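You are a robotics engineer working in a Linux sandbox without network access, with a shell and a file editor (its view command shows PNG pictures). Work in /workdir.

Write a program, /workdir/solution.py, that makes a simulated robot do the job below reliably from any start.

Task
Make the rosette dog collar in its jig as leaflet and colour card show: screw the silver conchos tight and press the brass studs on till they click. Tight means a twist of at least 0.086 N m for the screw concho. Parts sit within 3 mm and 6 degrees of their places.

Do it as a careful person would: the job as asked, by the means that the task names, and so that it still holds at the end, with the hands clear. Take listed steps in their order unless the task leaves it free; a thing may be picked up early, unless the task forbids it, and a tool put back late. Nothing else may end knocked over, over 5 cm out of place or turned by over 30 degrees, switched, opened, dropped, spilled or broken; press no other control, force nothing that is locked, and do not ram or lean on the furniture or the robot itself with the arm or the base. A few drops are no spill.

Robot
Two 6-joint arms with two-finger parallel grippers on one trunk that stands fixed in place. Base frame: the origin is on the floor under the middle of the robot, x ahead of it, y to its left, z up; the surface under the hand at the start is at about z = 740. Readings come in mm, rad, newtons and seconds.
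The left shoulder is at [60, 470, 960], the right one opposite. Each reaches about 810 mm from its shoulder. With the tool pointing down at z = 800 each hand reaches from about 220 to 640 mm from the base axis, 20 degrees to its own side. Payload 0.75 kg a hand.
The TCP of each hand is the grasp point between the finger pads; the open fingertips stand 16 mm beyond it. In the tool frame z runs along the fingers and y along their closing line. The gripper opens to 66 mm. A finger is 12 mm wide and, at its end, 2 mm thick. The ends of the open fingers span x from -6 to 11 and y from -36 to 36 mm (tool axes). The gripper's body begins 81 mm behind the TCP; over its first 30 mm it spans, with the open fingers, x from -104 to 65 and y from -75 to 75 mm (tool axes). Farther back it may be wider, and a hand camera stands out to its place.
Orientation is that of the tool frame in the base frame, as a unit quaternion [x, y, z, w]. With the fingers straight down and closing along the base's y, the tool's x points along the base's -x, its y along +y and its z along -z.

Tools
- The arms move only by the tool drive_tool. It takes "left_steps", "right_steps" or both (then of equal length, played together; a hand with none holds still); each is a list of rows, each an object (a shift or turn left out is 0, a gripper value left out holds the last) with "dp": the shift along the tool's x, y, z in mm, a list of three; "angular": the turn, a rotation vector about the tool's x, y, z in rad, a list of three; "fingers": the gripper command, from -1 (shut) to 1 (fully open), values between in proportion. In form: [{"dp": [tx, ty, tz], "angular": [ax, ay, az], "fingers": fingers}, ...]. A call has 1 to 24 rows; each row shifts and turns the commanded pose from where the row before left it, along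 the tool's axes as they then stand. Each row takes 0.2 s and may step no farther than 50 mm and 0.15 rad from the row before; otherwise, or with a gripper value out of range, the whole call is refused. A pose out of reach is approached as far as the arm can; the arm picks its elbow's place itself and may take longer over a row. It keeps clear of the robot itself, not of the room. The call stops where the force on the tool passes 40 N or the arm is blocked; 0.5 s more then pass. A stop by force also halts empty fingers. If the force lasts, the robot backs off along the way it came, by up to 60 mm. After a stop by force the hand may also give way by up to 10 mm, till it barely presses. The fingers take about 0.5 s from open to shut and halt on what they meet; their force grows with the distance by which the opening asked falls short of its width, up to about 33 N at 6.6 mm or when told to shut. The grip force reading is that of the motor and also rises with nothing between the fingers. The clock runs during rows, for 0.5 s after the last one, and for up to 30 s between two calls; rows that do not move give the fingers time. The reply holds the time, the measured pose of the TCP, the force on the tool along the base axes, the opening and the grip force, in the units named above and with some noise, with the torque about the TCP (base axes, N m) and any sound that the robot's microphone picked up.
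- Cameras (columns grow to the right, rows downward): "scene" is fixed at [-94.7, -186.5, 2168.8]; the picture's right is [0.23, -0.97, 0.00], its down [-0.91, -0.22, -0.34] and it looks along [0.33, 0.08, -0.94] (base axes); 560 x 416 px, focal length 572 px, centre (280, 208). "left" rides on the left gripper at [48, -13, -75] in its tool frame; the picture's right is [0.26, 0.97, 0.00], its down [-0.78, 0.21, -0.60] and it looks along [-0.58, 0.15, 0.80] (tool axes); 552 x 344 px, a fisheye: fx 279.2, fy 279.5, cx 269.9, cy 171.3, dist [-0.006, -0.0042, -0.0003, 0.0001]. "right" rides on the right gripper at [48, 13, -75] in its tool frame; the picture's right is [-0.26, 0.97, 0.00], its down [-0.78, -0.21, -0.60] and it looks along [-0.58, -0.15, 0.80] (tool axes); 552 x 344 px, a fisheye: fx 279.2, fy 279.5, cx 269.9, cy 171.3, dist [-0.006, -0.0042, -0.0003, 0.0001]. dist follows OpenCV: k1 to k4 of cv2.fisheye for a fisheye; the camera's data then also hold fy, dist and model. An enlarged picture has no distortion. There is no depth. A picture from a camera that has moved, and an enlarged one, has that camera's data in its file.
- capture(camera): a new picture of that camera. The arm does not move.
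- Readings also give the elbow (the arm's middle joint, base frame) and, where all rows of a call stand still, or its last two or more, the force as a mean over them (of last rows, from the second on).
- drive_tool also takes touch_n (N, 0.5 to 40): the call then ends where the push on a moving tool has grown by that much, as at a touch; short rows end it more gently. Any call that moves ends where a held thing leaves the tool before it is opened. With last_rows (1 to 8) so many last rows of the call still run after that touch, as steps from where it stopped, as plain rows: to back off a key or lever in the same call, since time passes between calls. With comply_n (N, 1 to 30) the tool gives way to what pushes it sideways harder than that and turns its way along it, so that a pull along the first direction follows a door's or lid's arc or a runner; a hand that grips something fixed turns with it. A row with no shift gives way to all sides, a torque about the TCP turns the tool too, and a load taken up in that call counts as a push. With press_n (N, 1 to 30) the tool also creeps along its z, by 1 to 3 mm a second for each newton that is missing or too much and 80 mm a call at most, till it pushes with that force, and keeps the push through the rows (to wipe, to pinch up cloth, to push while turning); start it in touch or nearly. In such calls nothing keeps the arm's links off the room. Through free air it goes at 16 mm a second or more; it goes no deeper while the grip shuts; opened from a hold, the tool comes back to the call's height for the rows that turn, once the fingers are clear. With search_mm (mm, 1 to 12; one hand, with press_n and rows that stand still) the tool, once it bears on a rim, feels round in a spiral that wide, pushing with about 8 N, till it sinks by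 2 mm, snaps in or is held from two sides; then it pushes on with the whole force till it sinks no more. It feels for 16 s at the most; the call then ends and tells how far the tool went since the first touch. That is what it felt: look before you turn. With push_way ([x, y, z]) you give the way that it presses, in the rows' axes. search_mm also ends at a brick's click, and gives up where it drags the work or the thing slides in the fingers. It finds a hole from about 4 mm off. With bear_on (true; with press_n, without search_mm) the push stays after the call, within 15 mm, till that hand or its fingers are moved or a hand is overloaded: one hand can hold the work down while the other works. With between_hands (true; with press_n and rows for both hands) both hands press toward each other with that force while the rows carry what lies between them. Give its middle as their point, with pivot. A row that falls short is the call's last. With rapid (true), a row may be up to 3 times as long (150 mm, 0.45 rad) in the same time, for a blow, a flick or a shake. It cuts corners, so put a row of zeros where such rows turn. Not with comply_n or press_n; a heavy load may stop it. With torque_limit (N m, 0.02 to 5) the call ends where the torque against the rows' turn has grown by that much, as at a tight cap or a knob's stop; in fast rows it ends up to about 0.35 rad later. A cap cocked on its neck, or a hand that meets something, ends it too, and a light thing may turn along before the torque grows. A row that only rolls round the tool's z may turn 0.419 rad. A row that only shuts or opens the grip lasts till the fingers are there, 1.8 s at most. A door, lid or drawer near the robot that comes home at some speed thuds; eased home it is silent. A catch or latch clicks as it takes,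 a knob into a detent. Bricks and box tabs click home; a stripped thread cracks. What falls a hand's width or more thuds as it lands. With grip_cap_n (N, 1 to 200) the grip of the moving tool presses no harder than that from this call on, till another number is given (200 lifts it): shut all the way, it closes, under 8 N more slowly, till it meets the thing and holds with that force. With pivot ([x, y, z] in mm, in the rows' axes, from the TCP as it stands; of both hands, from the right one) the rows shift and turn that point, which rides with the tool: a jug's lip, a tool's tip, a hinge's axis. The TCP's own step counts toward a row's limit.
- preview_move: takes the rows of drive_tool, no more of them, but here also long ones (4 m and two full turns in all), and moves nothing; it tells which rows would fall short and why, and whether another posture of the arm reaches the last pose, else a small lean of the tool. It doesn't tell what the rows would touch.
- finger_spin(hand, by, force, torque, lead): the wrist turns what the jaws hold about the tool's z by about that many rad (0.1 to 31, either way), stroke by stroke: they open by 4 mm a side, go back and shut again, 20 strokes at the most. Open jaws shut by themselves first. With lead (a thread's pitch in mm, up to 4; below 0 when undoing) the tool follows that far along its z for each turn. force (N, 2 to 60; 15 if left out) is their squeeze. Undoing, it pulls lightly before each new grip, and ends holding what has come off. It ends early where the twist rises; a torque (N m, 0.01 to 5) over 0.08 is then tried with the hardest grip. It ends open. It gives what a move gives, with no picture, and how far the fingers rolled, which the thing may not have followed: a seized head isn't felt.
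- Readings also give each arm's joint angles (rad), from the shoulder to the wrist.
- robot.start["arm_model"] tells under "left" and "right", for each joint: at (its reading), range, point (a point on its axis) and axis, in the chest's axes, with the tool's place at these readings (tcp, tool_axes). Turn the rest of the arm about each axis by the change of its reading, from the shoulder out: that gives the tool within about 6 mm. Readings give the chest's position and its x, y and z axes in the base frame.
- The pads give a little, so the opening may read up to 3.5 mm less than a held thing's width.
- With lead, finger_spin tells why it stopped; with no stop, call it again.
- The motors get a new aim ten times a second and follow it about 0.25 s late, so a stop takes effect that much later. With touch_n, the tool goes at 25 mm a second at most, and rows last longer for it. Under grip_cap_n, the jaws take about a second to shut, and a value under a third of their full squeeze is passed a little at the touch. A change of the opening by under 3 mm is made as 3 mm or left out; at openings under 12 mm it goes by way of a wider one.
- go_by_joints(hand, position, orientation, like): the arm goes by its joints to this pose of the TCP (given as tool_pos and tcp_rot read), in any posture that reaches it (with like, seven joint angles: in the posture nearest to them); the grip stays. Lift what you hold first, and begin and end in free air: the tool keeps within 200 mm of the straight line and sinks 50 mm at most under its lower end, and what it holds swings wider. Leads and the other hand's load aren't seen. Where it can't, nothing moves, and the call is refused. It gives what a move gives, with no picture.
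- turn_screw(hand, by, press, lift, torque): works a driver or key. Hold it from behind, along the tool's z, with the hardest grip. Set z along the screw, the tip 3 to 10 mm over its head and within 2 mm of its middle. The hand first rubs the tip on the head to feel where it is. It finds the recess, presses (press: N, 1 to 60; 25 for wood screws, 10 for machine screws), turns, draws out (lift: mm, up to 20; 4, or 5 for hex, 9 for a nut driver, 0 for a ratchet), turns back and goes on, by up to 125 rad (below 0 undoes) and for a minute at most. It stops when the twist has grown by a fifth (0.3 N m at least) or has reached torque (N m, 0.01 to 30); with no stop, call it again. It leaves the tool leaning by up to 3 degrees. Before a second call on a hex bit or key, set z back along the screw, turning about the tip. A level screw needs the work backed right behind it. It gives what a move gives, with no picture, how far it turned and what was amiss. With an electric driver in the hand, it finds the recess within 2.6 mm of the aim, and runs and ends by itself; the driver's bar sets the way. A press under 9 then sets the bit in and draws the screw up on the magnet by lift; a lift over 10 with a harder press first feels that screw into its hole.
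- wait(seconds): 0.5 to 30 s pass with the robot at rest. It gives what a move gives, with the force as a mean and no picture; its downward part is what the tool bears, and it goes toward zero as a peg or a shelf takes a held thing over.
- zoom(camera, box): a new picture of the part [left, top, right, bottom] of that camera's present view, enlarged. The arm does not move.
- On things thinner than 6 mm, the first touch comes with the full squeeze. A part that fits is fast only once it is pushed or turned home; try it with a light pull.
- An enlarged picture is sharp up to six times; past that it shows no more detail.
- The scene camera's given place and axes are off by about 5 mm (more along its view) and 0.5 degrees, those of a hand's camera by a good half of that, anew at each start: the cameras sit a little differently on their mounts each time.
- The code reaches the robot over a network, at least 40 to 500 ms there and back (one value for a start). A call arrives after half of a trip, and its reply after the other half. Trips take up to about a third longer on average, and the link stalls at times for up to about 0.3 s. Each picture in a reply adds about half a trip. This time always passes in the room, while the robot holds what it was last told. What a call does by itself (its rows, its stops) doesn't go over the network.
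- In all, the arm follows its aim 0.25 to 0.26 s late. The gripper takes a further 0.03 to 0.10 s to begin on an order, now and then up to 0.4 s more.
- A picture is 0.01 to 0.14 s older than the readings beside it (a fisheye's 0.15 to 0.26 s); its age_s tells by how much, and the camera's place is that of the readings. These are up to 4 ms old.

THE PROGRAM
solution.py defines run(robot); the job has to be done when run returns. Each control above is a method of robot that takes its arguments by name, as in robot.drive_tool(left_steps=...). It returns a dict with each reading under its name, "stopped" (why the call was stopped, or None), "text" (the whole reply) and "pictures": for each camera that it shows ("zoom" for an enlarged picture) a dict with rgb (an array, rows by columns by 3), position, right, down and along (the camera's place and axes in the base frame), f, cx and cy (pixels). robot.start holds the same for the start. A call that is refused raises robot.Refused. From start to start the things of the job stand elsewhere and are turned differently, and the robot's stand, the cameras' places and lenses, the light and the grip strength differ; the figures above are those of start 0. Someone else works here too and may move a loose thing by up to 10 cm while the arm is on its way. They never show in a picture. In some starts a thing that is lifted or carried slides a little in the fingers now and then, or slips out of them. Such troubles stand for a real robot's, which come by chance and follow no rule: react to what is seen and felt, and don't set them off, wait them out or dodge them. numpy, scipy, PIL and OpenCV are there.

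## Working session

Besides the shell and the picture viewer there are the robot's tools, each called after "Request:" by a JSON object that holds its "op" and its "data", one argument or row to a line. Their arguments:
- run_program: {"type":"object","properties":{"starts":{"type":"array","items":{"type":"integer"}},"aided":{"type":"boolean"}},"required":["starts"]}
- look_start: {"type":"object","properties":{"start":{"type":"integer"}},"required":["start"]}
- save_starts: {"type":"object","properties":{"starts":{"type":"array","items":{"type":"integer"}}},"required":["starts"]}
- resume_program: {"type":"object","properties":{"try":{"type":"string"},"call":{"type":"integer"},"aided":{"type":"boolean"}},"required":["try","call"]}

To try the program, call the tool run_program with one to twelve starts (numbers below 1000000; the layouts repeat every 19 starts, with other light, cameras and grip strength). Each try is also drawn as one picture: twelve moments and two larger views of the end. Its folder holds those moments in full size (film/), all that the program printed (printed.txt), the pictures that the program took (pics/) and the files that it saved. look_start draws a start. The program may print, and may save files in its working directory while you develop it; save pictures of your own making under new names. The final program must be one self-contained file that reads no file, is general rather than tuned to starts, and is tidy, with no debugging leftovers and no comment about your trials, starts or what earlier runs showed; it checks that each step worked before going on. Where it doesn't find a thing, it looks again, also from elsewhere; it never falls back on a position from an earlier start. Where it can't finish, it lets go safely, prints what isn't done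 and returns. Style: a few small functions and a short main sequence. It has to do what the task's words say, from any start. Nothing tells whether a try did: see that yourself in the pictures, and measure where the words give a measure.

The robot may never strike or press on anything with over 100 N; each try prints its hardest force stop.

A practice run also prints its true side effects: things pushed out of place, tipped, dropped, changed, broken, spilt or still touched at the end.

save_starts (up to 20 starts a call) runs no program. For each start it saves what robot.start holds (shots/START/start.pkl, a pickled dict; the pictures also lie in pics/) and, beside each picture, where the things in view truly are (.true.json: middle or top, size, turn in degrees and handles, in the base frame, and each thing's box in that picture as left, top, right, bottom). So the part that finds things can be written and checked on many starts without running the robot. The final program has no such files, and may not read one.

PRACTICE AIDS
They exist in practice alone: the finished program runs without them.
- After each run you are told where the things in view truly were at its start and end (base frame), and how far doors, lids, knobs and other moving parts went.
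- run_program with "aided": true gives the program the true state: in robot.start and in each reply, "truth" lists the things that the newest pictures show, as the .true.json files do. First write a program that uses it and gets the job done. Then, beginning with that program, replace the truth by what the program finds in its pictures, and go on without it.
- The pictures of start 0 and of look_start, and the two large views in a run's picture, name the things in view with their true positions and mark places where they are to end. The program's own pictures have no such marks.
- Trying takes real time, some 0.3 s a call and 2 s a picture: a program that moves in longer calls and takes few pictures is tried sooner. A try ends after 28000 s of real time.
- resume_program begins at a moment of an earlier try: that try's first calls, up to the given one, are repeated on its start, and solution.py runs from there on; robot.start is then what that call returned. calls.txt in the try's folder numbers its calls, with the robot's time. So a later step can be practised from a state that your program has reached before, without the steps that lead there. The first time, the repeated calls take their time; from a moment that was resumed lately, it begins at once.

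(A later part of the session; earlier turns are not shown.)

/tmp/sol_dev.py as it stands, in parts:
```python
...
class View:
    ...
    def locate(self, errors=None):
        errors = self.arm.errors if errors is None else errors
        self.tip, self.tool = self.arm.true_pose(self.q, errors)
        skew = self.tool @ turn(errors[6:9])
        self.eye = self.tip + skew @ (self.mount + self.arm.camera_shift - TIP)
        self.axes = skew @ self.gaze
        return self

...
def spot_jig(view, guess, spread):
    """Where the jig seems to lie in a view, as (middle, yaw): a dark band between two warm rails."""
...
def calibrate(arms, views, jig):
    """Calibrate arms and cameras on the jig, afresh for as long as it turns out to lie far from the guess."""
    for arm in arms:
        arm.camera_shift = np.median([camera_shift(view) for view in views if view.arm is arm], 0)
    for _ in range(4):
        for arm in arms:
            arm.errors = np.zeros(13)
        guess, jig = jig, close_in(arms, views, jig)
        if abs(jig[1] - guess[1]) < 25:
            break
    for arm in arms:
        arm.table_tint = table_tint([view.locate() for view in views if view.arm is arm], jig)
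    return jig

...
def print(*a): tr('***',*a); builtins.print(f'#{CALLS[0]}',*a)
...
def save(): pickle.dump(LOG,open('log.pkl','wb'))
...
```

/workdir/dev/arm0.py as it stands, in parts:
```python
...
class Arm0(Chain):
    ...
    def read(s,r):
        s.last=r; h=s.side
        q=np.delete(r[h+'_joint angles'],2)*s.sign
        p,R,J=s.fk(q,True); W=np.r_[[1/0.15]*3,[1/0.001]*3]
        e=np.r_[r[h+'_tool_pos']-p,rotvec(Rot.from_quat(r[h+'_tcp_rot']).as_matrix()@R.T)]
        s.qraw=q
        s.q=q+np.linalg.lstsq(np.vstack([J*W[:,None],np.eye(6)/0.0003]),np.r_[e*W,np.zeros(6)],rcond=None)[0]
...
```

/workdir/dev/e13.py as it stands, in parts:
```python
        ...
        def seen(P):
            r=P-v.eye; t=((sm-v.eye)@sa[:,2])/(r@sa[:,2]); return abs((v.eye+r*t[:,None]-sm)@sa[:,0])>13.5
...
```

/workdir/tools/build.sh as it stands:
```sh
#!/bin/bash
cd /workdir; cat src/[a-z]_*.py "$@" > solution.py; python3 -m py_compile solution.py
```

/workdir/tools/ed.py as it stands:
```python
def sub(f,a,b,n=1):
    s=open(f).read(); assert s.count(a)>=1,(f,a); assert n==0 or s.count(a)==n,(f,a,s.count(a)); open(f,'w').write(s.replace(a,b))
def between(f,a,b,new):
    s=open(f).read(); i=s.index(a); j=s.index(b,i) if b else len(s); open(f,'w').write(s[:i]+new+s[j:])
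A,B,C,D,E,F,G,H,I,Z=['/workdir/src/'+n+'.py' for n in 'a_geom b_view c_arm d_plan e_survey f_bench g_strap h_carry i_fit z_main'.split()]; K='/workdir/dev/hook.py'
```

```bash
cd /workdir; cat > /tmp/e4.py <<'E'
exec(open('tools/ed.py').read())
sub(B,'''if view.arm is arm], 0)
    for _ in range(4):
''','''if view.arm is arm], 0)
    jig = np.median([seen[0] for view in views if (seen := spot_jig(view.locate(), (jig[0], 0), 130))], 0)
    for _ in range(4):
''')
sub(B,'''    """Calibrate arms and cameras on the jig, afresh for as long as it turns out to lie far from the guess."""''',
'''    """Calibrate arms and cameras on the jig, starting where most views have it, afresh while it lies far from there."""''')
E
python3 /tmp/e4.py; sed -i 's/starting where most views have it, afresh while it lies far from there\./from where most views have it; afresh if it lies far from there./' src/b_view.py
tools/build.sh dev/hook.py; cp solution.py /tmp/sol_dev.py; cp bak/solution_070.py solution.py
export OMP_NUM_THREADS=1 OPENBLAS_NUM_THREADS=1
timeout 130 python3 /tmp/t2.py 071_start179:120 065_start162:150 065_start146:-120 065_start150:0 060_start112:0 061_start131:0 062_start133:0 060_start114:0 062_start145:0 060_start117:0 060_start118:0 062_start132:0 060_start123:0 065_start151:0 065_start160:0 > /tmp/o1 2>&1 & timeout 130 python3 /tmp/t2.py 065_start164:0 065_start173:0 065_start155:0 065_start144:0 065_start147:0 065_start148:0 065_start149:0 061_start126:0 061_start141:0 062_start136:0 062_start137:0 062_start154:0 062_start157:0 062_start161:0 061_start125:0 > /tmp/o2 2>&1; wait; cat /tmp/o1 /tmp/o2
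```

```text
071_start179 120.0 was [ 4.5 25.3] now [ 5.  -1.8] derr 0.0207 6 s
065_start162 150.0 was [-4.6  1.6] now [-4.5  1.9] derr 0.0011 6 s
065_start146 -120.0 was [-3.1  1.1] now [-2.9  1. ] derr 0.0013 6 s
065_start150 0.0 was [-5.5  1.4] now [-5.7  1.1] [-5.9  1.1] derr 0.0036 10 s
060_start112 0.0 was [-5.9  0.9] now [-6.2  0.8] [-6.2  0.7] derr 0.0018 11 s
061_start131 0.0 was [-5.5  0.6] now [-5.5  0.4] [-5.6  0.4] derr 0.0033 11 s
062_start133 0.0 was [-5.9  0.4] now [-5.8  0.5] [-5.8  0.5] derr 0.0018 11 s
060_start114 0.0 was [-4.4  0.2] now [-4.2 -0.1] [-4.1 -0.1] derr 0.0025 11 s
062_start145 0.0 was [ 0.2 -4.7] now [ 0.5 -5.2] [ 0.4 -4.9] derr 0.0020 11 s
060_start117 0.0 was [-5.7  1.9] now [-5.8  1.8] derr 0.0015 9 s
060_start118 0.0 was [-1.9 -2.6] now [-2.1 -2.7] derr 0.0021 8 s
062_start132 0.0 was [-8.8 -1.8] now [-8.4 -1.6] derr 0.0013 8 s
060_start123 0.0 was [-9.6  0.7] now [-9.8  0.9] derr 0.0017 8 s
065_start151 0.0 was [-7.8 -1.2] now [-8.  -1.3] derr 0.0010 8 s
065_start164 0.0 was [-2.1 -3.3] now [-2.1 -3.8] [-2.5 -3.6] derr 0.0022 9 s
065_start173 0.0 was [4.  3.2] now [4.1 3.6] derr 0.0022 7 s
065_start155 0.0 was [-7.8  0.9] now [-7.7  0.8] derr 0.0004 7 s
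065_start144 0.0 was [1.  0.9] now [1.2 0.8] derr 0.0018 7 s
065_start147 0.0 was [ 2.7 -0. ] now [ 3.  -0.1] derr 0.0009 7 s
065_start148 0.0 was [-0.2  2. ] now [-0.1  2.1] derr 0.0008 7 s
065_start149 0.0 was [-1.9  1.2] now [-1.8  0.9] derr 0.0019 7 s
061_start126 0.0 was [ 3.3 -5.9] now [ 3.2 -6. ] [ 3.  -6.1] derr 0.0020 10 s
061_start141 0.0 was [ 5.2 -2.6] now [ 5.1 -2.4] derr 0.0012 8 s
062_start136 0.0 was [-5.6  0.2] now [-5.3  0.2] derr 0.0014 8 s
062_start137 0.0 was [-0.9 -2.9] now [-1.1 -2.8] derr 0.0012 9 s
062_start154 0.0 was [3.4 3.7] now [3.4 3.8] derr 0.0009 9 s
062_start157 0.0 was [-5.9 -0.3] now [-6.  -0.3] derr 0.0013 8 s
062_start161 0.0 was [-8.8  0.2] now [-9.   0.4] derr 0.0010 8 s
061_start125 0.0 was [0.1 0.9] now [0.1 0.9] derr 0.0016 8 s
```

```bash
cd /workdir; tools/build.sh; python3 tools/lint.py 2>&1 | grep -v "unused local"; diff bak/solution_070.py solution.py; grep -c "pickle\|open(" solution.py; cp solution.py bak/solution_072.py; cp -r src bak/src_072
```

```text
unused globals {'fit_stud', 'fit_rosette', 'fit_concho'}
lines 1756 long 0
444c444
< def calibrate(arms, views, jig):
---
> def close_in(arms, views, jig):
446,447d445
<     for arm in arms:
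<         arm.camera_shift = np.median([camera_shift(view) for view in views if view.arm is arm], 0)
452a451,464
>     return jig
> 
> 
> def calibrate(arms, views, jig):
>     """Calibrate arms and cameras on the jig, from where most views have it; afresh if it lies far from there."""
>     for arm in arms:
>         arm.camera_shift = np.median([camera_shift(view) for view in views if view.arm is arm], 0)
>     jig = np.median([seen[0] for view in views if (seen := spot_jig(view.locate(), (jig[0], 0), 130))], 0)
>     for _ in range(4):
>         for arm in arms:
>             arm.errors = np.zeros(13)
>         guess, jig = jig, close_in(arms, views, jig)
>         if abs(jig[1] - guess[1]) < 25:
>             break
0
```

Request:
{"op": "run_program", "data": {
  "starts": [187,188,189,190,191,192,193,194,195,196,197,198],
  "aided": false
}}

```text
start 187: the program ran to its end; ended at 2895 s after 1316 calls; force stops 0; side effects: none; picture: runs/072_start187/film.png
truly, at the start (base frame, mm): face strap middle [405.0, 26.0, 756.0], turned -93.0 degrees; large leather rosette middle [396.0, 356.0, 760.0], turned -90.0 degrees; large leather rosette middle [396.0, 298.0, 760.0], turned -90.0 degrees; large leather rosette middle [397.0, 414.0, 760.0], turned -90.0 degrees; small leather rosette middle [336.0, 298.0, 760.0], turned -90.0 degrees; small leather rosette middle [337.0, 414.0, 760.0], turned -90.0 degrees; small leather rosette middle [336.0, 356.0, 760.0], turned -90.0 degrees; screw concho middle [459.0, -328.0, 745.0], turned -21.0 degrees; screw concho middle [454.0, -276.0, 745.0], turned 6.0 degrees; screw concho middle [325.0, 34.0, 745.0], turned 124.0 degrees; brass stud middle [295.0, 196.0, 746.0], turned -28.0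 degrees; brass stud middle [340.0, 172.0, 746.0], turned 98.0 degrees; brass stud middle [429.0, -207.0, 746.0], turned 67.0 degrees; brass stud middle [355.0, -212.0, 746.0], turned 70.0 degrees; brass stud middle [341.0, -132.0, 746.0], turned -5.0 degrees; brass stud middle [302.0, -128.0, 746.0], turned 137.0 degrees
truly, at the end (base frame, mm): face strap middle [488.0, 20.0, 758.0], turned -90.0 degrees; large leather rosette middle [488.0, 106.0, 762.0], turned -149.0 degrees; large leather rosette middle [488.0, 21.0, 762.0], turned -149.0 degrees; large leather rosette middle [488.0, -65.0, 762.0], turned 150.0 degrees; small leather rosette middle [488.0, 105.0, 767.0], turned -149.0 degrees; small leather rosette middle [488.0, 21.0, 767.0], turned -179.0 degrees; small leather rosette middle [488.0, -65.0, 767.0], turned 122.0 degrees; screw concho middle [487.0, 21.0, 774.0], turned 37.0 degrees; screw concho middle [487.0, -64.0, 774.0], turned 16.0 degrees; screw concho middle [487.0, 106.0, 774.0], turned 51.0 degrees; brass stud middle [487.0, 173.0, 766.0], turned -47.0 degrees; brass stud middle [487.0, 146.0, 766.0], turned 90.0 degrees; brass stud middle [487.0, -104.0, 766.0], turned 91.0 degrees; brass stud middle [487.0, -131.0, 766.0], turned 45.0 degrees; brass stud middle [487.0, -22.0, 766.0], turned -46.0 degrees; brass stud middle [487.0, 63.0, 766.0], turned 154.0 degrees
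truly, parts that move: light switch rocker turns from -7 (shut) to 7 (open) degrees: 7 at the start, 7 to 7 on the way, 7 at the end
The collar is done.

start 188: the program ran to its end; ended at 3280 s after 1613 calls; force stops 0; side effects: none; picture: runs/072_start188/film.png
truly, at the start (base frame, mm): face strap middle [360.0, -70.0, 756.0], turned -88.0 degrees; large leather rosette middle [345.0, 243.0, 760.0], turned -95.0 degrees; large leather rosette middle [340.0, 185.0, 760.0], turned -95.0 degrees; large leather rosette middle [349.0, 301.0, 760.0], turned -95.0 degrees; small leather rosette middle [280.0, 190.0, 760.0], turned -95.0 degrees; small leather rosette middle [290.0, 306.0, 760.0], turned -95.0 degrees; small leather rosette middle [285.0, 248.0, 760.0], turned -95.0 degrees; screw concho middle [245.0, -384.0, 745.0], turned 23.0 degrees; screw concho middle [235.0, -323.0, 745.0], turned -82.0 degrees; screw concho middle [287.0, -97.0, 745.0], turned 25.0 degrees; brass stud middle [258.0, 5.0, 746.0], turned 83.0 degrees; brass stud middle [290.0, 93.0, 746.0], turned 145.0 degrees; brass stud middle [265.0, -30.0, 746.0], turned -51.0 degrees; brass stud middle [299.0, -305.0, 746.0], turned 140.0 degrees; brass stud middle [354.0, -486.0, 746.0], turned 101.0 degrees; brass stud middle [293.0, -197.0, 746.0], turned 53.0 degrees
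truly, at the end (base frame, mm): face strap middle [437.0, -80.0, 758.0], turned -90.0 degrees; large leather rosette middle [437.0, 5.0, 762.0], turned -150.0 degrees; large leather rosette middle [437.0, -80.0, 762.0], turned 180.0 degrees; large leather rosette middle [437.0, -165.0, 762.0], turned -121.0 degrees; small leather rosette middle [437.0, 5.0, 767.0], turned -57.0 degrees; small leather rosette middle [438.0, -80.0, 767.0], turned 149.0 degrees; small leather rosette middle [437.0, -165.0, 767.0], turned -118.0 degrees; screw concho middle [437.0, -79.0, 774.0], turned 78.0 degrees; screw concho middle [437.0, -164.0, 774.0], turned -70.0 degrees; screw concho middle [437.0, 6.0, 774.0], turned 66.0 degrees; brass stud middle [437.0, 46.0, 766.0], turned 122.0 degrees; brass stud middle [437.0, -37.0, 766.0], turned 126.0 degrees; brass stud middle [437.0, 73.0, 766.0], turned -30.0 degrees; brass stud middle [437.0, -122.0, 766.0], turned 174.0 degrees; brass stud middle [437.0, -231.0, 766.0], turned 167.0 degrees; brass stud middle [437.0, -204.0, 766.0], turned 62.0 degrees
concho on post 7: the concho part is not where it was
The collar is done.

start 189: the program ran to its end; ended at 2827 s after 1325 calls; force stops 0; side effects: none; picture: runs/072_start189/film.png
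truly, at the start (base frame, mm): face strap middle [404.0, 11.0, 756.0], turned -90.0 degrees; large leather rosette middle [364.0, 305.0, 760.0], turned -86.0 degrees; large leather rosette middle [369.0, 247.0, 760.0], turned -86.0 degrees; large leather rosette middle [360.0, 362.0, 760.0], turned -86.0 degrees; small leather rosette middle [309.0, 242.0, 760.0], turned -86.0 degrees; small leather rosette middle [300.0, 358.0, 760.0], turned -86.0 degrees; small leather rosette middle [305.0, 300.0, 760.0], turned -86.0 degrees; screw concho middle [381.0, -236.0, 745.0], turned -52.0 degrees; screw concho middle [336.0, -245.0, 745.0], turned -141.0 degrees; screw concho middle [493.0, -286.0, 745.0], turned -99.0 degrees; brass stud middle [288.0, 89.0, 746.0], turned -147.0 degrees; brass stud middle [346.0, -177.0, 746.0], turned -144.0 degrees; brass stud middle [360.0, 24.0, 746.0], turned -78.0 degrees; brass stud middle [306.0, -57.0, 746.0], turned -13.0 degrees; brass stud middle [320.0, 115.0, 746.0], turned -179.0 degrees; brass stud middle [296.0, -101.0, 746.0], turned 22.0 degrees
truly, at the end (base frame, mm): face strap middle [487.0, 20.0, 758.0], turned -90.0 degrees; large leather rosette middle [486.0, 104.0, 762.0], turned -122.0 degrees; large leather rosette middle [486.0, 19.0, 762.0], turned -148.0 degrees; large leather rosette middle [487.0, -65.0, 762.0], turned 150.0 degrees; small leather rosette middle [486.0, 104.0, 767.0], turned -122.0 degrees; small leather rosette middle [486.0, 19.0, 767.0], turned 179.0 degrees; small leather rosette middle [487.0, -66.0, 767.0], turned 150.0 degrees; screw concho middle [487.0, 105.0, 774.0], turned 31.0 degrees; screw concho middle [487.0, 20.0, 774.0], turned -82.0 degrees; screw concho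 middle [487.0, -65.0, 774.0], turned -95.0 degrees; brass stud middle [487.0, 172.0, 766.0], turned -112.0 degrees; brass stud middle [487.0, -132.0, 766.0], turned -171.0 degrees; brass stud middle [487.0, -105.0, 766.0], turned -97.0 degrees; brass stud middle [487.0, -23.0, 766.0], turned -55.0 degrees; brass stud middle [487.0, 145.0, 766.0], turned -145.0 degrees; brass stud middle [487.0, 62.0, 766.0], turned 38.0 degrees
The collar is done.

start 190: the program ran to its end; ended at 3080 s after 1515 calls; force stops 0; side effects: none; picture: runs/072_start190/film.png
truly, at the start (base frame, mm): face strap middle [429.0, -84.0, 756.0], turned -83.0 degrees; large leather rosette middle [447.0, 282.0, 760.0], turned -101.0 degrees; large leather rosette middle [436.0, 225.0, 760.0], turned -101.0 degrees; large leather rosette middle [458.0, 339.0, 760.0], turned -101.0 degrees; small leather rosette middle [377.0, 237.0, 760.0], turned -101.0 degrees; small leather rosette middle [399.0, 350.0, 760.0], turned -101.0 degrees; small leather rosette middle [388.0, 293.0, 760.0], turned -101.0 degrees; screw concho middle [481.0, -343.0, 745.0], turned 40.0 degrees; screw concho middle [416.0, -291.0, 745.0], turned 136.0 degrees; screw concho middle [365.0, -263.0, 745.0], turned -39.0 degrees; brass stud middle [386.0, 126.0, 746.0], turned -35.0 degrees; brass stud middle [319.0, 48.0, 746.0], turned 32.0 degrees; brass stud middle [347.0, -219.0, 746.0], turned -170.0 degrees; brass stud middle [494.0, -410.0, 746.0], turned -100.0 degrees; brass stud middle [372.0, -59.0, 746.0], turned -155.0 degrees; brass stud middle [355.0, -416.0, 746.0], turned 139.0 degrees
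truly, at the end (base frame, mm): face strap middle [537.0, -30.0, 758.0], turned -90.0 degrees; large leather rosette middle [537.0, 55.0, 762.0], turned -148.0 degrees; large leather rosette middle [537.0, -30.0, 762.0], turned -59.0 degrees; large leather rosette middle [538.0, -116.0, 762.0], turned -150.0 degrees; small leather rosette middle [537.0, 55.0, 767.0], turned -58.0 degrees; small leather rosette middle [538.0, -30.0, 767.0], turned 151.0 degrees; small leather rosette middle [538.0, -116.0, 767.0], turned -150.0 degrees; screw concho middle [537.0, 55.0, 774.0], turned -33.0 degrees; screw concho middle [537.0, -30.0, 774.0], turned -176.0 degrees; screw concho middle [538.0, -115.0, 774.0], turned -8.0 degrees; brass stud middle [537.0, 95.0, 766.0], turned 17.0 degrees; brass stud middle [537.0, 122.0, 766.0], turned 82.0 degrees; brass stud middle [538.0, -73.0, 766.0], turned 138.0 degrees; brass stud middle [537.0, 12.0, 766.0], turned 14.0 degrees; brass stud middle [538.0, -182.0, 766.0], turned 169.0 degrees; brass stud middle [538.0, -155.0, 766.0], turned -165.0 degrees
small orange rosette: the orange part does not show between the fingers
small orange rosette: the orange part is not where it was
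The collar is done.

start 191: the program ran to its end; ended at 3271 s after 1370 calls; force stops 0; side effects: none; picture: runs/072_start191/film.png
truly, at the start (base frame, mm): face strap middle [342.0, 31.0, 756.0], turned -88.0 degrees; large leather rosette middle [342.0, 311.0, 760.0], turned -103.0 degrees; large leather rosette middle [329.0, 255.0, 760.0], turned -103.0 degrees; large leather rosette middle [356.0, 368.0, 760.0], turned -103.0 degrees; small leather rosette middle [271.0, 269.0, 760.0], turned -103.0 degrees; small leather rosette middle [297.0, 382.0, 760.0], turned -103.0 degrees; small leather rosette middle [284.0, 325.0, 760.0], turned -103.0 degrees; screw concho middle [317.0, -243.0, 745.0], turned 10.0 degrees; screw concho middle [411.0, -391.0, 745.0], turned -170.0 degrees; screw concho middle [280.0, -202.0, 745.0], turned 30.0 degrees; brass stud middle [468.0, 367.0, 746.0], turned -83.0 degrees; brass stud middle [391.0, -47.0, 746.0], turned -108.0 degrees; brass stud middle [261.0, -14.0, 746.0], turned 43.0 degrees; brass stud middle [359.0, -166.0, 746.0], turned -148.0 degrees; brass stud middle [240.0, 151.0, 746.0], turned -132.0 degrees; brass stud middle [284.0, 151.0, 746.0], turned -114.0 degrees
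truly, at the end (base frame, mm): face strap middle [437.0, 19.0, 758.0], turned -90.0 degrees; large leather rosette middle [438.0, 105.0, 762.0], turned -150.0 degrees; large leather rosette middle [438.0, 20.0, 762.0], turned -149.0 degrees; large leather rosette middle [437.0, -66.0, 762.0], turned 151.0 degrees; small leather rosette middle [438.0, 105.0, 767.0], turned -150.0 degrees; small leather rosette middle [438.0, 20.0, 767.0], turned -178.0 degrees; small leather rosette middle [437.0, -66.0, 767.0], turned 151.0 degrees; screw concho middle [437.0, 105.0, 774.0], turned 68.0 degrees; screw concho middle [437.0, 20.0, 774.0], turned -122.0 degrees; screw concho middle [437.0, -65.0, 774.0], turned 59.0 degrees; brass stud middle [437.0, -132.0, 766.0], turned -166.0 degrees; brass stud middle [437.0, 145.0, 766.0], turned -66.0 degrees; brass stud middle [437.0, 172.0, 766.0], turned 74.0 degrees; brass stud middle [437.0, -105.0, 766.0], turned -136.0 degrees; brass stud middle [437.0, 62.0, 766.0], turned -91.0 degrees; brass stud middle [437.0, -23.0, 766.0], turned -62.0 degrees
The collar is done.

start 192: the program ran to its end; ended at 3851 s after 1567 calls; force stops 0; side effects: none; picture: runs/072_start192/film.png
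truly, at the start (base frame, mm): face strap middle [507.0, 35.0, 756.0], turned -87.0 degrees; large leather rosette middle [489.0, 305.0, 760.0], turned -92.0 degrees; large leather rosette middle [488.0, 247.0, 760.0], turned -92.0 degrees; large leather rosette middle [491.0, 363.0, 760.0], turned -92.0 degrees; small leather rosette middle [428.0, 249.0, 760.0], turned -92.0 degrees; small leather rosette middle [431.0, 365.0, 760.0], turned -92.0 degrees; small leather rosette middle [429.0, 307.0, 760.0], turned -92.0 degrees; screw concho middle [412.0, -36.0, 745.0], turned -126.0 degrees; screw concho middle [428.0, -282.0, 745.0], turned 111.0 degrees; screw concho middle [596.0, -427.0, 745.0], turned 110.0 degrees; brass stud middle [430.0, 45.0, 746.0], turned 66.0 degrees; brass stud middle [610.0, 303.0, 746.0], turned -113.0 degrees; brass stud middle [451.0, 177.0, 746.0], turned 142.0 degrees; brass stud middle [529.0, -201.0, 746.0], turned 125.0 degrees; brass stud middle [606.0, -277.0, 746.0], turned 8.0 degrees; brass stud middle [494.0, -177.0, 746.0], turned 156.0 degrees
truly, at the end (base frame, mm): face strap middle [586.0, 19.0, 758.0], turned -90.0 degrees; large leather rosette middle [586.0, 104.0, 762.0], turned -150.0 degrees; large leather rosette middle [586.0, 19.0, 762.0], turned 178.0 degrees; large leather rosette middle [587.0, -66.0, 762.0], turned -149.0 degrees; small leather rosette middle [586.0, 104.0, 767.0], turned -60.0 degrees; small leather rosette middle [587.0, 19.0, 767.0], turned -179.0 degrees; small leather rosette middle [587.0, -66.0, 767.0], turned -149.0 degrees; screw concho middle [587.0, 105.0, 774.0], turned -156.0 degrees; screw concho middle [587.0, 20.0, 774.0], turned 117.0 degrees; screw concho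 middle [587.0, -65.0, 774.0], turned 68.0 degrees; brass stud middle [587.0, 172.0, 766.0], turned 93.0 degrees; brass stud middle [587.0, 62.0, 766.0], turned -108.0 degrees; brass stud middle [587.0, 145.0, 766.0], turned 115.0 degrees; brass stud middle [587.0, -105.0, 766.0], turned 107.0 degrees; brass stud middle [587.0, -23.0, 766.0], turned 0.0 degrees; brass stud middle [587.0, -132.0, 766.0], turned 125.0 degrees
The collar is done.

start 193: the program ran to its end; ended at 3092 s after 1533 calls; force stops 0; side effects: none; picture: runs/072_start193/film.png
truly, at the start (base frame, mm): face strap middle [439.0, -32.0, 756.0], turned -89.0 degrees; large leather rosette middle [443.0, 243.0, 760.0], turned -114.0 degrees; large leather rosette middle [419.0, 190.0, 760.0], turned -114.0 degrees; large leather rosette middle [466.0, 297.0, 760.0], turned -114.0 degrees; small leather rosette middle [364.0, 215.0, 760.0], turned -114.0 degrees; small leather rosette middle [411.0, 321.0, 760.0], turned -114.0 degrees; small leather rosette middle [388.0, 268.0, 760.0], turned -114.0 degrees; screw concho middle [343.0, -168.0, 745.0], turned 134.0 degrees; screw concho middle [383.0, -110.0, 745.0], turned 17.0 degrees; screw concho middle [422.0, -335.0, 745.0], turned -161.0 degrees; brass stud middle [386.0, -47.0, 746.0], turned 87.0 degrees; brass stud middle [396.0, -222.0, 746.0], turned 108.0 degrees; brass stud middle [552.0, 246.0, 746.0], turned -37.0 degrees; brass stud middle [470.0, -318.0, 746.0], turned 118.0 degrees; brass stud middle [430.0, -282.0, 746.0], turned 13.0 degrees; brass stud middle [371.0, -332.0, 746.0], turned -75.0 degrees
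truly, at the end (base frame, mm): face strap middle [538.0, -30.0, 758.0], turned -90.0 degrees; large leather rosette middle [538.0, 54.0, 762.0], turned 179.0 degrees; large leather rosette middle [537.0, -30.0, 762.0], turned -61.0 degrees; large leather rosette middle [537.0, -115.0, 762.0], turned -152.0 degrees; small leather rosette middle [538.0, 55.0, 767.0], turned -61.0 degrees; small leather rosette middle [537.0, -30.0, 767.0], turned 146.0 degrees; small leather rosette middle [537.0, -115.0, 767.0], turned -152.0 degrees; screw concho middle [537.0, -115.0, 774.0], turned 122.0 degrees; screw concho middle [537.0, 55.0, 774.0], turned 8.0 degrees; screw concho middle [537.0, -30.0, 774.0], turned -109.0 degrees; brass stud middle [537.0, 122.0, 766.0], turned 94.0 degrees; brass stud middle [537.0, -182.0, 766.0], turned 82.0 degrees; brass stud middle [537.0, 95.0, 766.0], turned -49.0 degrees; brass stud middle [537.0, -73.0, 766.0], turned 178.0 degrees; brass stud middle [537.0, 12.0, 766.0], turned -46.0 degrees; brass stud middle [537.0, -155.0, 766.0], turned -97.0 degrees
The collar is done.

start 194: the program ran to its end; ended at 2755 s after 1319 calls; force stops 0; side effects: none; picture: runs/072_start194/film.png
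truly, at the start (base frame, mm): face strap middle [352.0, 57.0, 756.0], turned -96.0 degrees; large leather rosette middle [340.0, 409.0, 760.0], turned -80.0 degrees; large leather rosette middle [351.0, 352.0, 760.0], turned -80.0 degrees; large leather rosette middle [330.0, 467.0, 760.0], turned -80.0 degrees; small leather rosette middle [292.0, 342.0, 760.0], turned -80.0 degrees; small leather rosette middle [271.0, 456.0, 760.0], turned -80.0 degrees; small leather rosette middle [281.0, 399.0, 760.0], turned -80.0 degrees; screw concho middle [258.0, 29.0, 745.0], turned -152.0 degrees; screw concho middle [300.0, -222.0, 745.0], turned 14.0 degrees; screw concho middle [362.0, -308.0, 745.0], turned -158.0 degrees; brass stud middle [228.0, 91.0, 746.0], turned -57.0 degrees; brass stud middle [288.0, 264.0, 746.0], turned 21.0 degrees; brass stud middle [267.0, -115.0, 746.0], turned -39.0 degrees; brass stud middle [232.0, 136.0, 746.0], turned -96.0 degrees; brass stud middle [362.0, -173.0, 746.0], turned 168.0 degrees; strap rest middle [352.0, 57.0, 747.0], turned -96.0 degrees
truly, at the end (base frame, mm): face strap middle [438.0, 69.0, 758.0], turned -90.0 degrees; large leather rosette middle [438.0, 154.0, 762.0], turned -119.0 degrees; large leather rosette middle [437.0, 70.0, 762.0], turned -120.0 degrees; large leather rosette middle [437.0, -15.0, 762.0], turned -177.0 degrees; small leather rosette middle [438.0, 154.0, 767.0], turned -119.0 degrees; small leather rosette middle [437.0, 70.0, 767.0], turned -180.0 degrees; small leather rosette middle [436.0, -15.0, 767.0], turned -177.0 degrees; screw concho middle [437.0, 155.0, 774.0], turned -8.0 degrees; screw concho middle [437.0, -15.0, 774.0], turned 44.0 degrees; screw concho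 middle [437.0, 70.0, 774.0], turned -85.0 degrees; brass stud middle [437.0, 195.0, 766.0], turned -15.0 degrees; brass stud middle [437.0, 222.0, 766.0], turned 5.0 degrees; brass stud middle [437.0, 27.0, 766.0], turned -38.0 degrees; brass stud middle [437.0, -82.0, 766.0], turned 35.0 degrees; brass stud middle [437.0, 112.0, 766.0], turned -66.0 degrees; brass stud middle [437.0, -55.0, 766.0], turned -168.0 degrees
The collar is done.

start 195: the program ran to its end; ended at 3469 s after 1631 calls; force stops 0; side effects: none; picture: runs/072_start195/film.png
truly, at the start (base frame, mm): face strap middle [507.0, -24.0, 756.0], turned -87.0 degrees; large leather rosette middle [502.0, 263.0, 760.0], turned -92.0 degrees; large leather rosette middle [500.0, 205.0, 760.0], turned -92.0 degrees; large leather rosette middle [504.0, 321.0, 760.0], turned -92.0 degrees; small leather rosette middle [440.0, 207.0, 760.0], turned -92.0 degrees; small leather rosette middle [444.0, 323.0, 760.0], turned -92.0 degrees; small leather rosette middle [442.0, 265.0, 760.0], turned -92.0 degrees; screw concho middle [639.0, -459.0, 745.0], turned -166.0 degrees; screw concho middle [481.0, -275.0, 745.0], turned 48.0 degrees; screw concho middle [586.0, -403.0, 745.0], turned 23.0 degrees; brass stud middle [396.0, 384.0, 746.0], turned 122.0 degrees; brass stud middle [386.0, 165.0, 746.0], turned -60.0 degrees; brass stud middle [405.0, 51.0, 746.0], turned 5.0 degrees; brass stud middle [392.0, -58.0, 746.0], turned -111.0 degrees; brass stud middle [366.0, -107.0, 746.0], turned -123.0 degrees; brass stud middle [493.0, -208.0, 746.0], turned -87.0 degrees
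truly, at the end (base frame, mm): face strap middle [587.0, -29.0, 758.0], turned -90.0 degrees; large leather rosette middle [587.0, 55.0, 762.0], turned -149.0 degrees; large leather rosette middle [588.0, -30.0, 762.0], turned 178.0 degrees; large leather rosette middle [587.0, -115.0, 762.0], turned -118.0 degrees; small leather rosette middle [587.0, 55.0, 767.0], turned -149.0 degrees; small leather rosette middle [588.0, -30.0, 767.0], turned 148.0 degrees; small leather rosette middle [588.0, -115.0, 767.0], turned -119.0 degrees; screw concho middle [587.0, -115.0, 774.0], turned -144.0 degrees; screw concho middle [587.0, -30.0, 774.0], turned 88.0 degrees; screw concho middle [587.0, 55.0, 774.0], turned 12.0 degrees; brass stud middle [587.0, 13.0, 766.0], turned 10.0 degrees; brass stud middle [587.0, 95.0, 766.0], turned -106.0 degrees; brass stud middle [587.0, 122.0, 766.0], turned -8.0 degrees; brass stud middle [587.0, -72.0, 766.0], turned -154.0 degrees; brass stud middle [587.0, -182.0, 766.0], turned 144.0 degrees; brass stud middle [587.0, -155.0, 766.0], turned -117.0 degrees
truly, parts that move: light switch rocker turns from -7 (shut) to 7 (open) degrees: 7 at the start, 7 to 7 on the way, 7 at the end
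The collar is done.

start 196: the program ran to its end; ended at 3501 s after 1493 calls; force stops 0; side effects: none; picture: runs/072_start196/film.png
truly, at the start (base frame, mm): face strap middle [403.0, -75.0, 756.0], turned -90.0 degrees; large leather rosette middle [403.0, 222.0, 760.0], turned -94.0 degrees; large leather rosette middle [399.0, 164.0, 760.0], turned -94.0 degrees; large leather rosette middle [408.0, 280.0, 760.0], turned -94.0 degrees; small leather rosette middle [339.0, 169.0, 760.0], turned -94.0 degrees; small leather rosette middle [348.0, 284.0, 760.0], turned -94.0 degrees; small leather rosette middle [344.0, 227.0, 760.0], turned -94.0 degrees; screw concho middle [378.0, -343.0, 745.0], turned 56.0 degrees; screw concho middle [386.0, -474.0, 745.0], turned 95.0 degrees; screw concho middle [417.0, -389.0, 745.0], turned -11.0 degrees; brass stud middle [342.0, -97.0, 746.0], turned -42.0 degrees; brass stud middle [357.0, 4.0, 746.0], turned 22.0 degrees; brass stud middle [369.0, -300.0, 746.0], turned 167.0 degrees; brass stud middle [298.0, -263.0, 746.0], turned -12.0 degrees; brass stud middle [284.0, -181.0, 746.0], turned 34.0 degrees; brass stud middle [349.0, -206.0, 746.0], turned -74.0 degrees
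truly, at the end (base frame, mm): face strap middle [488.0, -80.0, 758.0], turned -90.0 degrees; large leather rosette middle [488.0, 5.0, 762.0], turned -147.0 degrees; large leather rosette middle [488.0, -81.0, 762.0], turned 178.0 degrees; large leather rosette middle [487.0, -164.0, 762.0], turned 178.0 degrees; small leather rosette middle [488.0, 5.0, 767.0], turned -28.0 degrees; small leather rosette middle [488.0, -80.0, 767.0], turned 151.0 degrees; small leather rosette middle [487.0, -165.0, 767.0], turned -150.0 degrees; screw concho middle [487.0, 5.0, 774.0], turned 127.0 degrees; screw concho middle [487.0, -80.0, 774.0], turned 154.0 degrees; screw concho middle [487.0, -165.0, 774.0], turned -11.0 degrees; brass stud middle [487.0, 45.0, 766.0], turned -29.0 degrees; brass stud middle [487.0, 72.0, 766.0], turned 47.0 degrees; brass stud middle [487.0, -232.0, 766.0], turned 148.0 degrees; brass stud middle [487.0, -205.0, 766.0], turned -45.0 degrees; brass stud middle [487.0, -122.0, 766.0], turned -3.0 degrees; brass stud middle [487.0, -37.0, 766.0], turned -107.0 degrees
small yellow rosette: the part does not find its post
The collar is done.

start 197: the program ran to its end; ended at 3269 s after 1505 calls; force stops 0; side effects: none; picture: runs/072_start197/film.png
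truly, at the start (base frame, mm): face strap middle [414.0, -47.0, 756.0], turned -86.0 degrees; large leather rosette middle [425.0, 280.0, 760.0], turned -85.0 degrees; large leather rosette middle [430.0, 223.0, 760.0], turned -85.0 degrees; large leather rosette middle [419.0, 338.0, 760.0], turned -85.0 degrees; small leather rosette middle [370.0, 217.0, 760.0], turned -85.0 degrees; small leather rosette middle [359.0, 332.0, 760.0], turned -85.0 degrees; small leather rosette middle [365.0, 275.0, 760.0], turned -85.0 degrees; screw concho middle [444.0, -322.0, 745.0], turned -50.0 degrees; screw concho middle [438.0, -248.0, 745.0], turned -106.0 degrees; screw concho middle [397.0, -359.0, 745.0], turned 135.0 degrees; brass stud middle [336.0, 70.0, 746.0], turned 152.0 degrees; brass stud middle [351.0, -72.0, 746.0], turned -61.0 degrees; brass stud middle [564.0, 294.0, 746.0], turned -83.0 degrees; brass stud middle [396.0, -252.0, 746.0], turned -108.0 degrees; brass stud middle [390.0, -296.0, 746.0], turned -103.0 degrees; brass stud middle [470.0, 62.0, 746.0], turned -65.0 degrees
truly, at the end (base frame, mm): face strap middle [538.0, -30.0, 758.0], turned -90.0 degrees; large leather rosette middle [537.0, 55.0, 762.0], turned -152.0 degrees; large leather rosette middle [538.0, -30.0, 762.0], turned -29.0 degrees; large leather rosette middle [538.0, -115.0, 762.0], turned -148.0 degrees; small leather rosette middle [537.0, 55.0, 767.0], turned -32.0 degrees; small leather rosette middle [538.0, -30.0, 767.0], turned 151.0 degrees; small leather rosette middle [537.0, -115.0, 767.0], turned -122.0 degrees; screw concho middle [537.0, -30.0, 774.0], turned -4.0 degrees; screw concho middle [537.0, 55.0, 774.0], turned -176.0 degrees; screw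 concho middle [537.0, -115.0, 774.0], turned 172.0 degrees; brass stud middle [537.0, 95.0, 766.0], turned -150.0 degrees; brass stud middle [537.0, 122.0, 766.0], turned -43.0 degrees; brass stud middle [537.0, 13.0, 766.0], turned -143.0 degrees; brass stud middle [537.0, -182.0, 766.0], turned -108.0 degrees; letter n slug middle [432.0, -680.0, 751.0], turned -90.0 degrees; door lever middle [764.0, 611.0, 1021.0], turned to -0.0 degrees (shut 0.0, open 40.0)
truly, parts that move: door lever turns from 0 (shut) to 40 (open) degrees: -0 at the start, -0 to -0 on the way, -0 at the end
large purple rosette: the purple part is not where it was
The collar is done.

start 198: the program ran to its end; ended at 3929 s after 1561 calls; force stops 0; side effects: none; picture: runs/072_start198/film.png
truly, at the start (base frame, mm): face strap middle [518.0, -7.0, 756.0], turned -89.0 degrees; large leather rosette middle [498.0, 324.0, 760.0], turned -86.0 degrees; large leather rosette middle [503.0, 266.0, 760.0], turned -86.0 degrees; large leather rosette middle [494.0, 382.0, 760.0], turned -86.0 degrees; small leather rosette middle [443.0, 262.0, 760.0], turned -86.0 degrees; small leather rosette middle [434.0, 377.0, 760.0], turned -86.0 degrees; small leather rosette middle [438.0, 319.0, 760.0], turned -86.0 degrees; screw concho middle [532.0, -299.0, 745.0], turned -35.0 degrees; screw concho middle [452.0, -113.0, 745.0], turned 28.0 degrees; screw concho middle [412.0, -196.0, 745.0], turned 39.0 degrees; brass stud middle [385.0, -58.0, 746.0], turned 134.0 degrees; brass stud middle [440.0, 92.0, 746.0], turned 132.0 degrees; brass stud middle [479.0, -274.0, 746.0], turned 138.0 degrees; brass stud middle [412.0, 137.0, 746.0], turned -52.0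 degrees; brass stud middle [468.0, 55.0, 746.0], turned -8.0 degrees; rosette board middle [468.0, 322.0, 752.0], turned -86.0 degrees
truly, at the end (base frame, mm): face strap middle [586.0, 21.0, 758.0], turned -90.0 degrees; large leather rosette middle [586.0, 105.0, 762.0], turned -153.0 degrees; large leather rosette middle [586.0, 21.0, 762.0], turned -62.0 degrees; large leather rosette middle [587.0, -65.0, 762.0], turned -151.0 degrees; small leather rosette middle [586.0, 105.0, 767.0], turned -153.0 degrees; small leather rosette middle [586.0, 21.0, 767.0], turned 179.0 degrees; small leather rosette middle [586.0, -65.0, 767.0], turned -152.0 degrees; screw concho middle [586.0, 105.0, 774.0], turned -6.0 degrees; screw concho middle [586.0, 20.0, 774.0], turned -2.0 degrees; screw concho middle [586.0, -65.0, 774.0], turned 92.0 degrees; brass stud middle [586.0, 63.0, 766.0], turned 177.0 degrees; brass stud middle [586.0, 145.0, 766.0], turned 149.0 degrees; brass stud middle [586.0, -105.0, 766.0], turned 97.0 degrees; brass stud middle [586.0, -22.0, 766.0], turned -144.0 degrees; brass stud middle [586.0, -132.0, 766.0], turned -65.0 degrees; brass stud middle [586.0, 172.0, 766.0], turned 12.0 degrees
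stud on post 2: the stud part has slipped
The collar is done.
```

```bash
cd /workdir && cmp solution.py bak/solution_072.py && echo same; ls runs/072_start197 runs/072_start197/film; tail -30 runs/072_start197/printed.txt
```

```text
same
runs/072_start197:
calls.txt
film
film.png
pics
printed.txt
solution.py

runs/072_start197/film:
00_0s.png
01_56s.png
02_145s.png
03_277s.png
04_534s.png
05_814s.png
06_1118s.png
07_1378s.png
08_1887s.png
09_2326s.png
10_3016s.png
11_3269s.png
large purple rosette: the purple part is not where it was
The collar is done.
```

View /workdir/runs/072_start197/film.png

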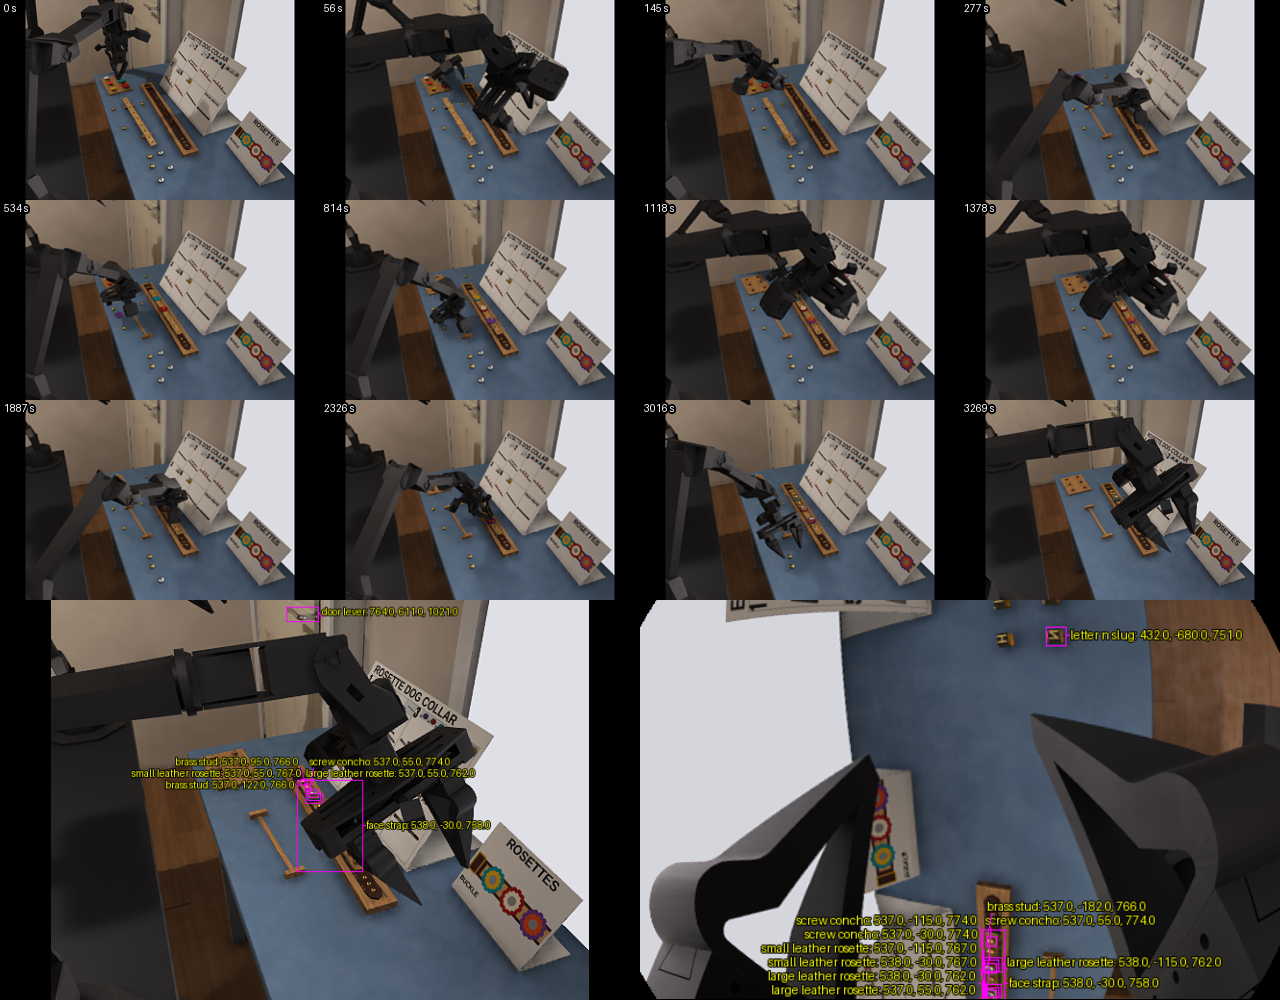

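```bash
cd /workdir && ls runs/072_start197/pics | grep png | tail -14; tail -8 runs/072_start197/calls.txt | cut -c1-160
```

```text
956_zoom.png
959_zoom.png
962_zoom.png
965_zoom.png
968_zoom.png
971_zoom.png
974_zoom.png
977_zoom.png
980_zoom.png
983_zoom.png
986_zoom.png
989_zoom.png
992_zoom.png
995_zoom.png
1498 3241.7 s drive_tool
1499 3245.3 s drive_tool
1500 3251.2 s drive_tool
1501 3255.6 s drive_tool
1502 3256.8 s drive_tool
1503 3257.0 s zoom
1504 3264.4 s drive_tool
1505 3268.5 s drive_tool
```

```bash
cd /workdir && python3 - <<'E'
import glob,os
from PIL import Image, ImageDraw
fs=sorted(glob.glob('runs/072_start197/pics/*.png'),key=lambda f:int(os.path.basename(f).split('_')[0]))[-12:]
W,H=420,300
im=Image.new('RGB',(W*4,H*3))
for i,f in enumerate(fs):
    p=Image.open(f).convert('RGB'); p.thumbnail((W,H)); ImageDraw.Draw(p).text((4,4),os.path.basename(f),fill=(255,255,0)); im.paste(p,((i%4)*W,(i//4)*H))
im.save('check197_last.png')
print(fs)
E
```

```text
['runs/072_start197/pics/1486_zoom.png', 'runs/072_start197/pics/1489_right.png', 'runs/072_start197/pics/1492_zoom.png', 'runs/072_start197/pics/1501_zoom.png', 'runs/072_start197/pics/1518_zoom.png', 'runs/072_start197/pics/1533_right.png', 'runs/072_start197/pics/1536_zoom.png', 'runs/072_start197/pics/1539_right.png', 'runs/072_start197/pics/1542_zoom.png', 'runs/072_start197/pics/1550_zoom.png', 'runs/072_start197/pics/1570_zoom.png', 'runs/072_start197/pics/1577_zoom.png']
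```

View /workdir/check197_last.png

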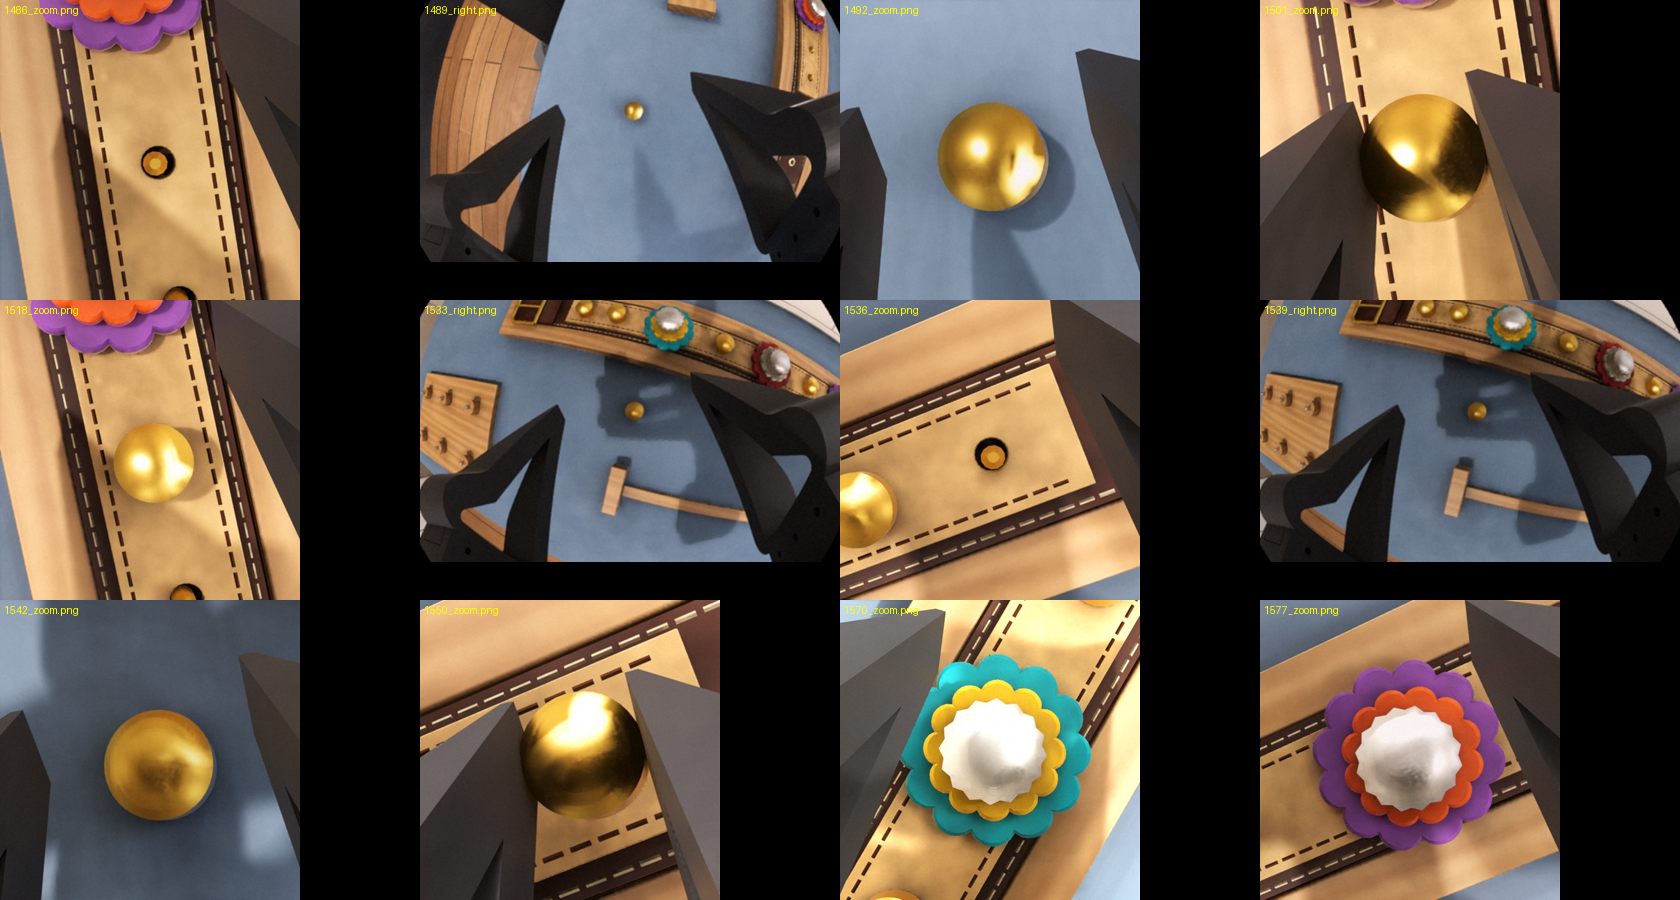

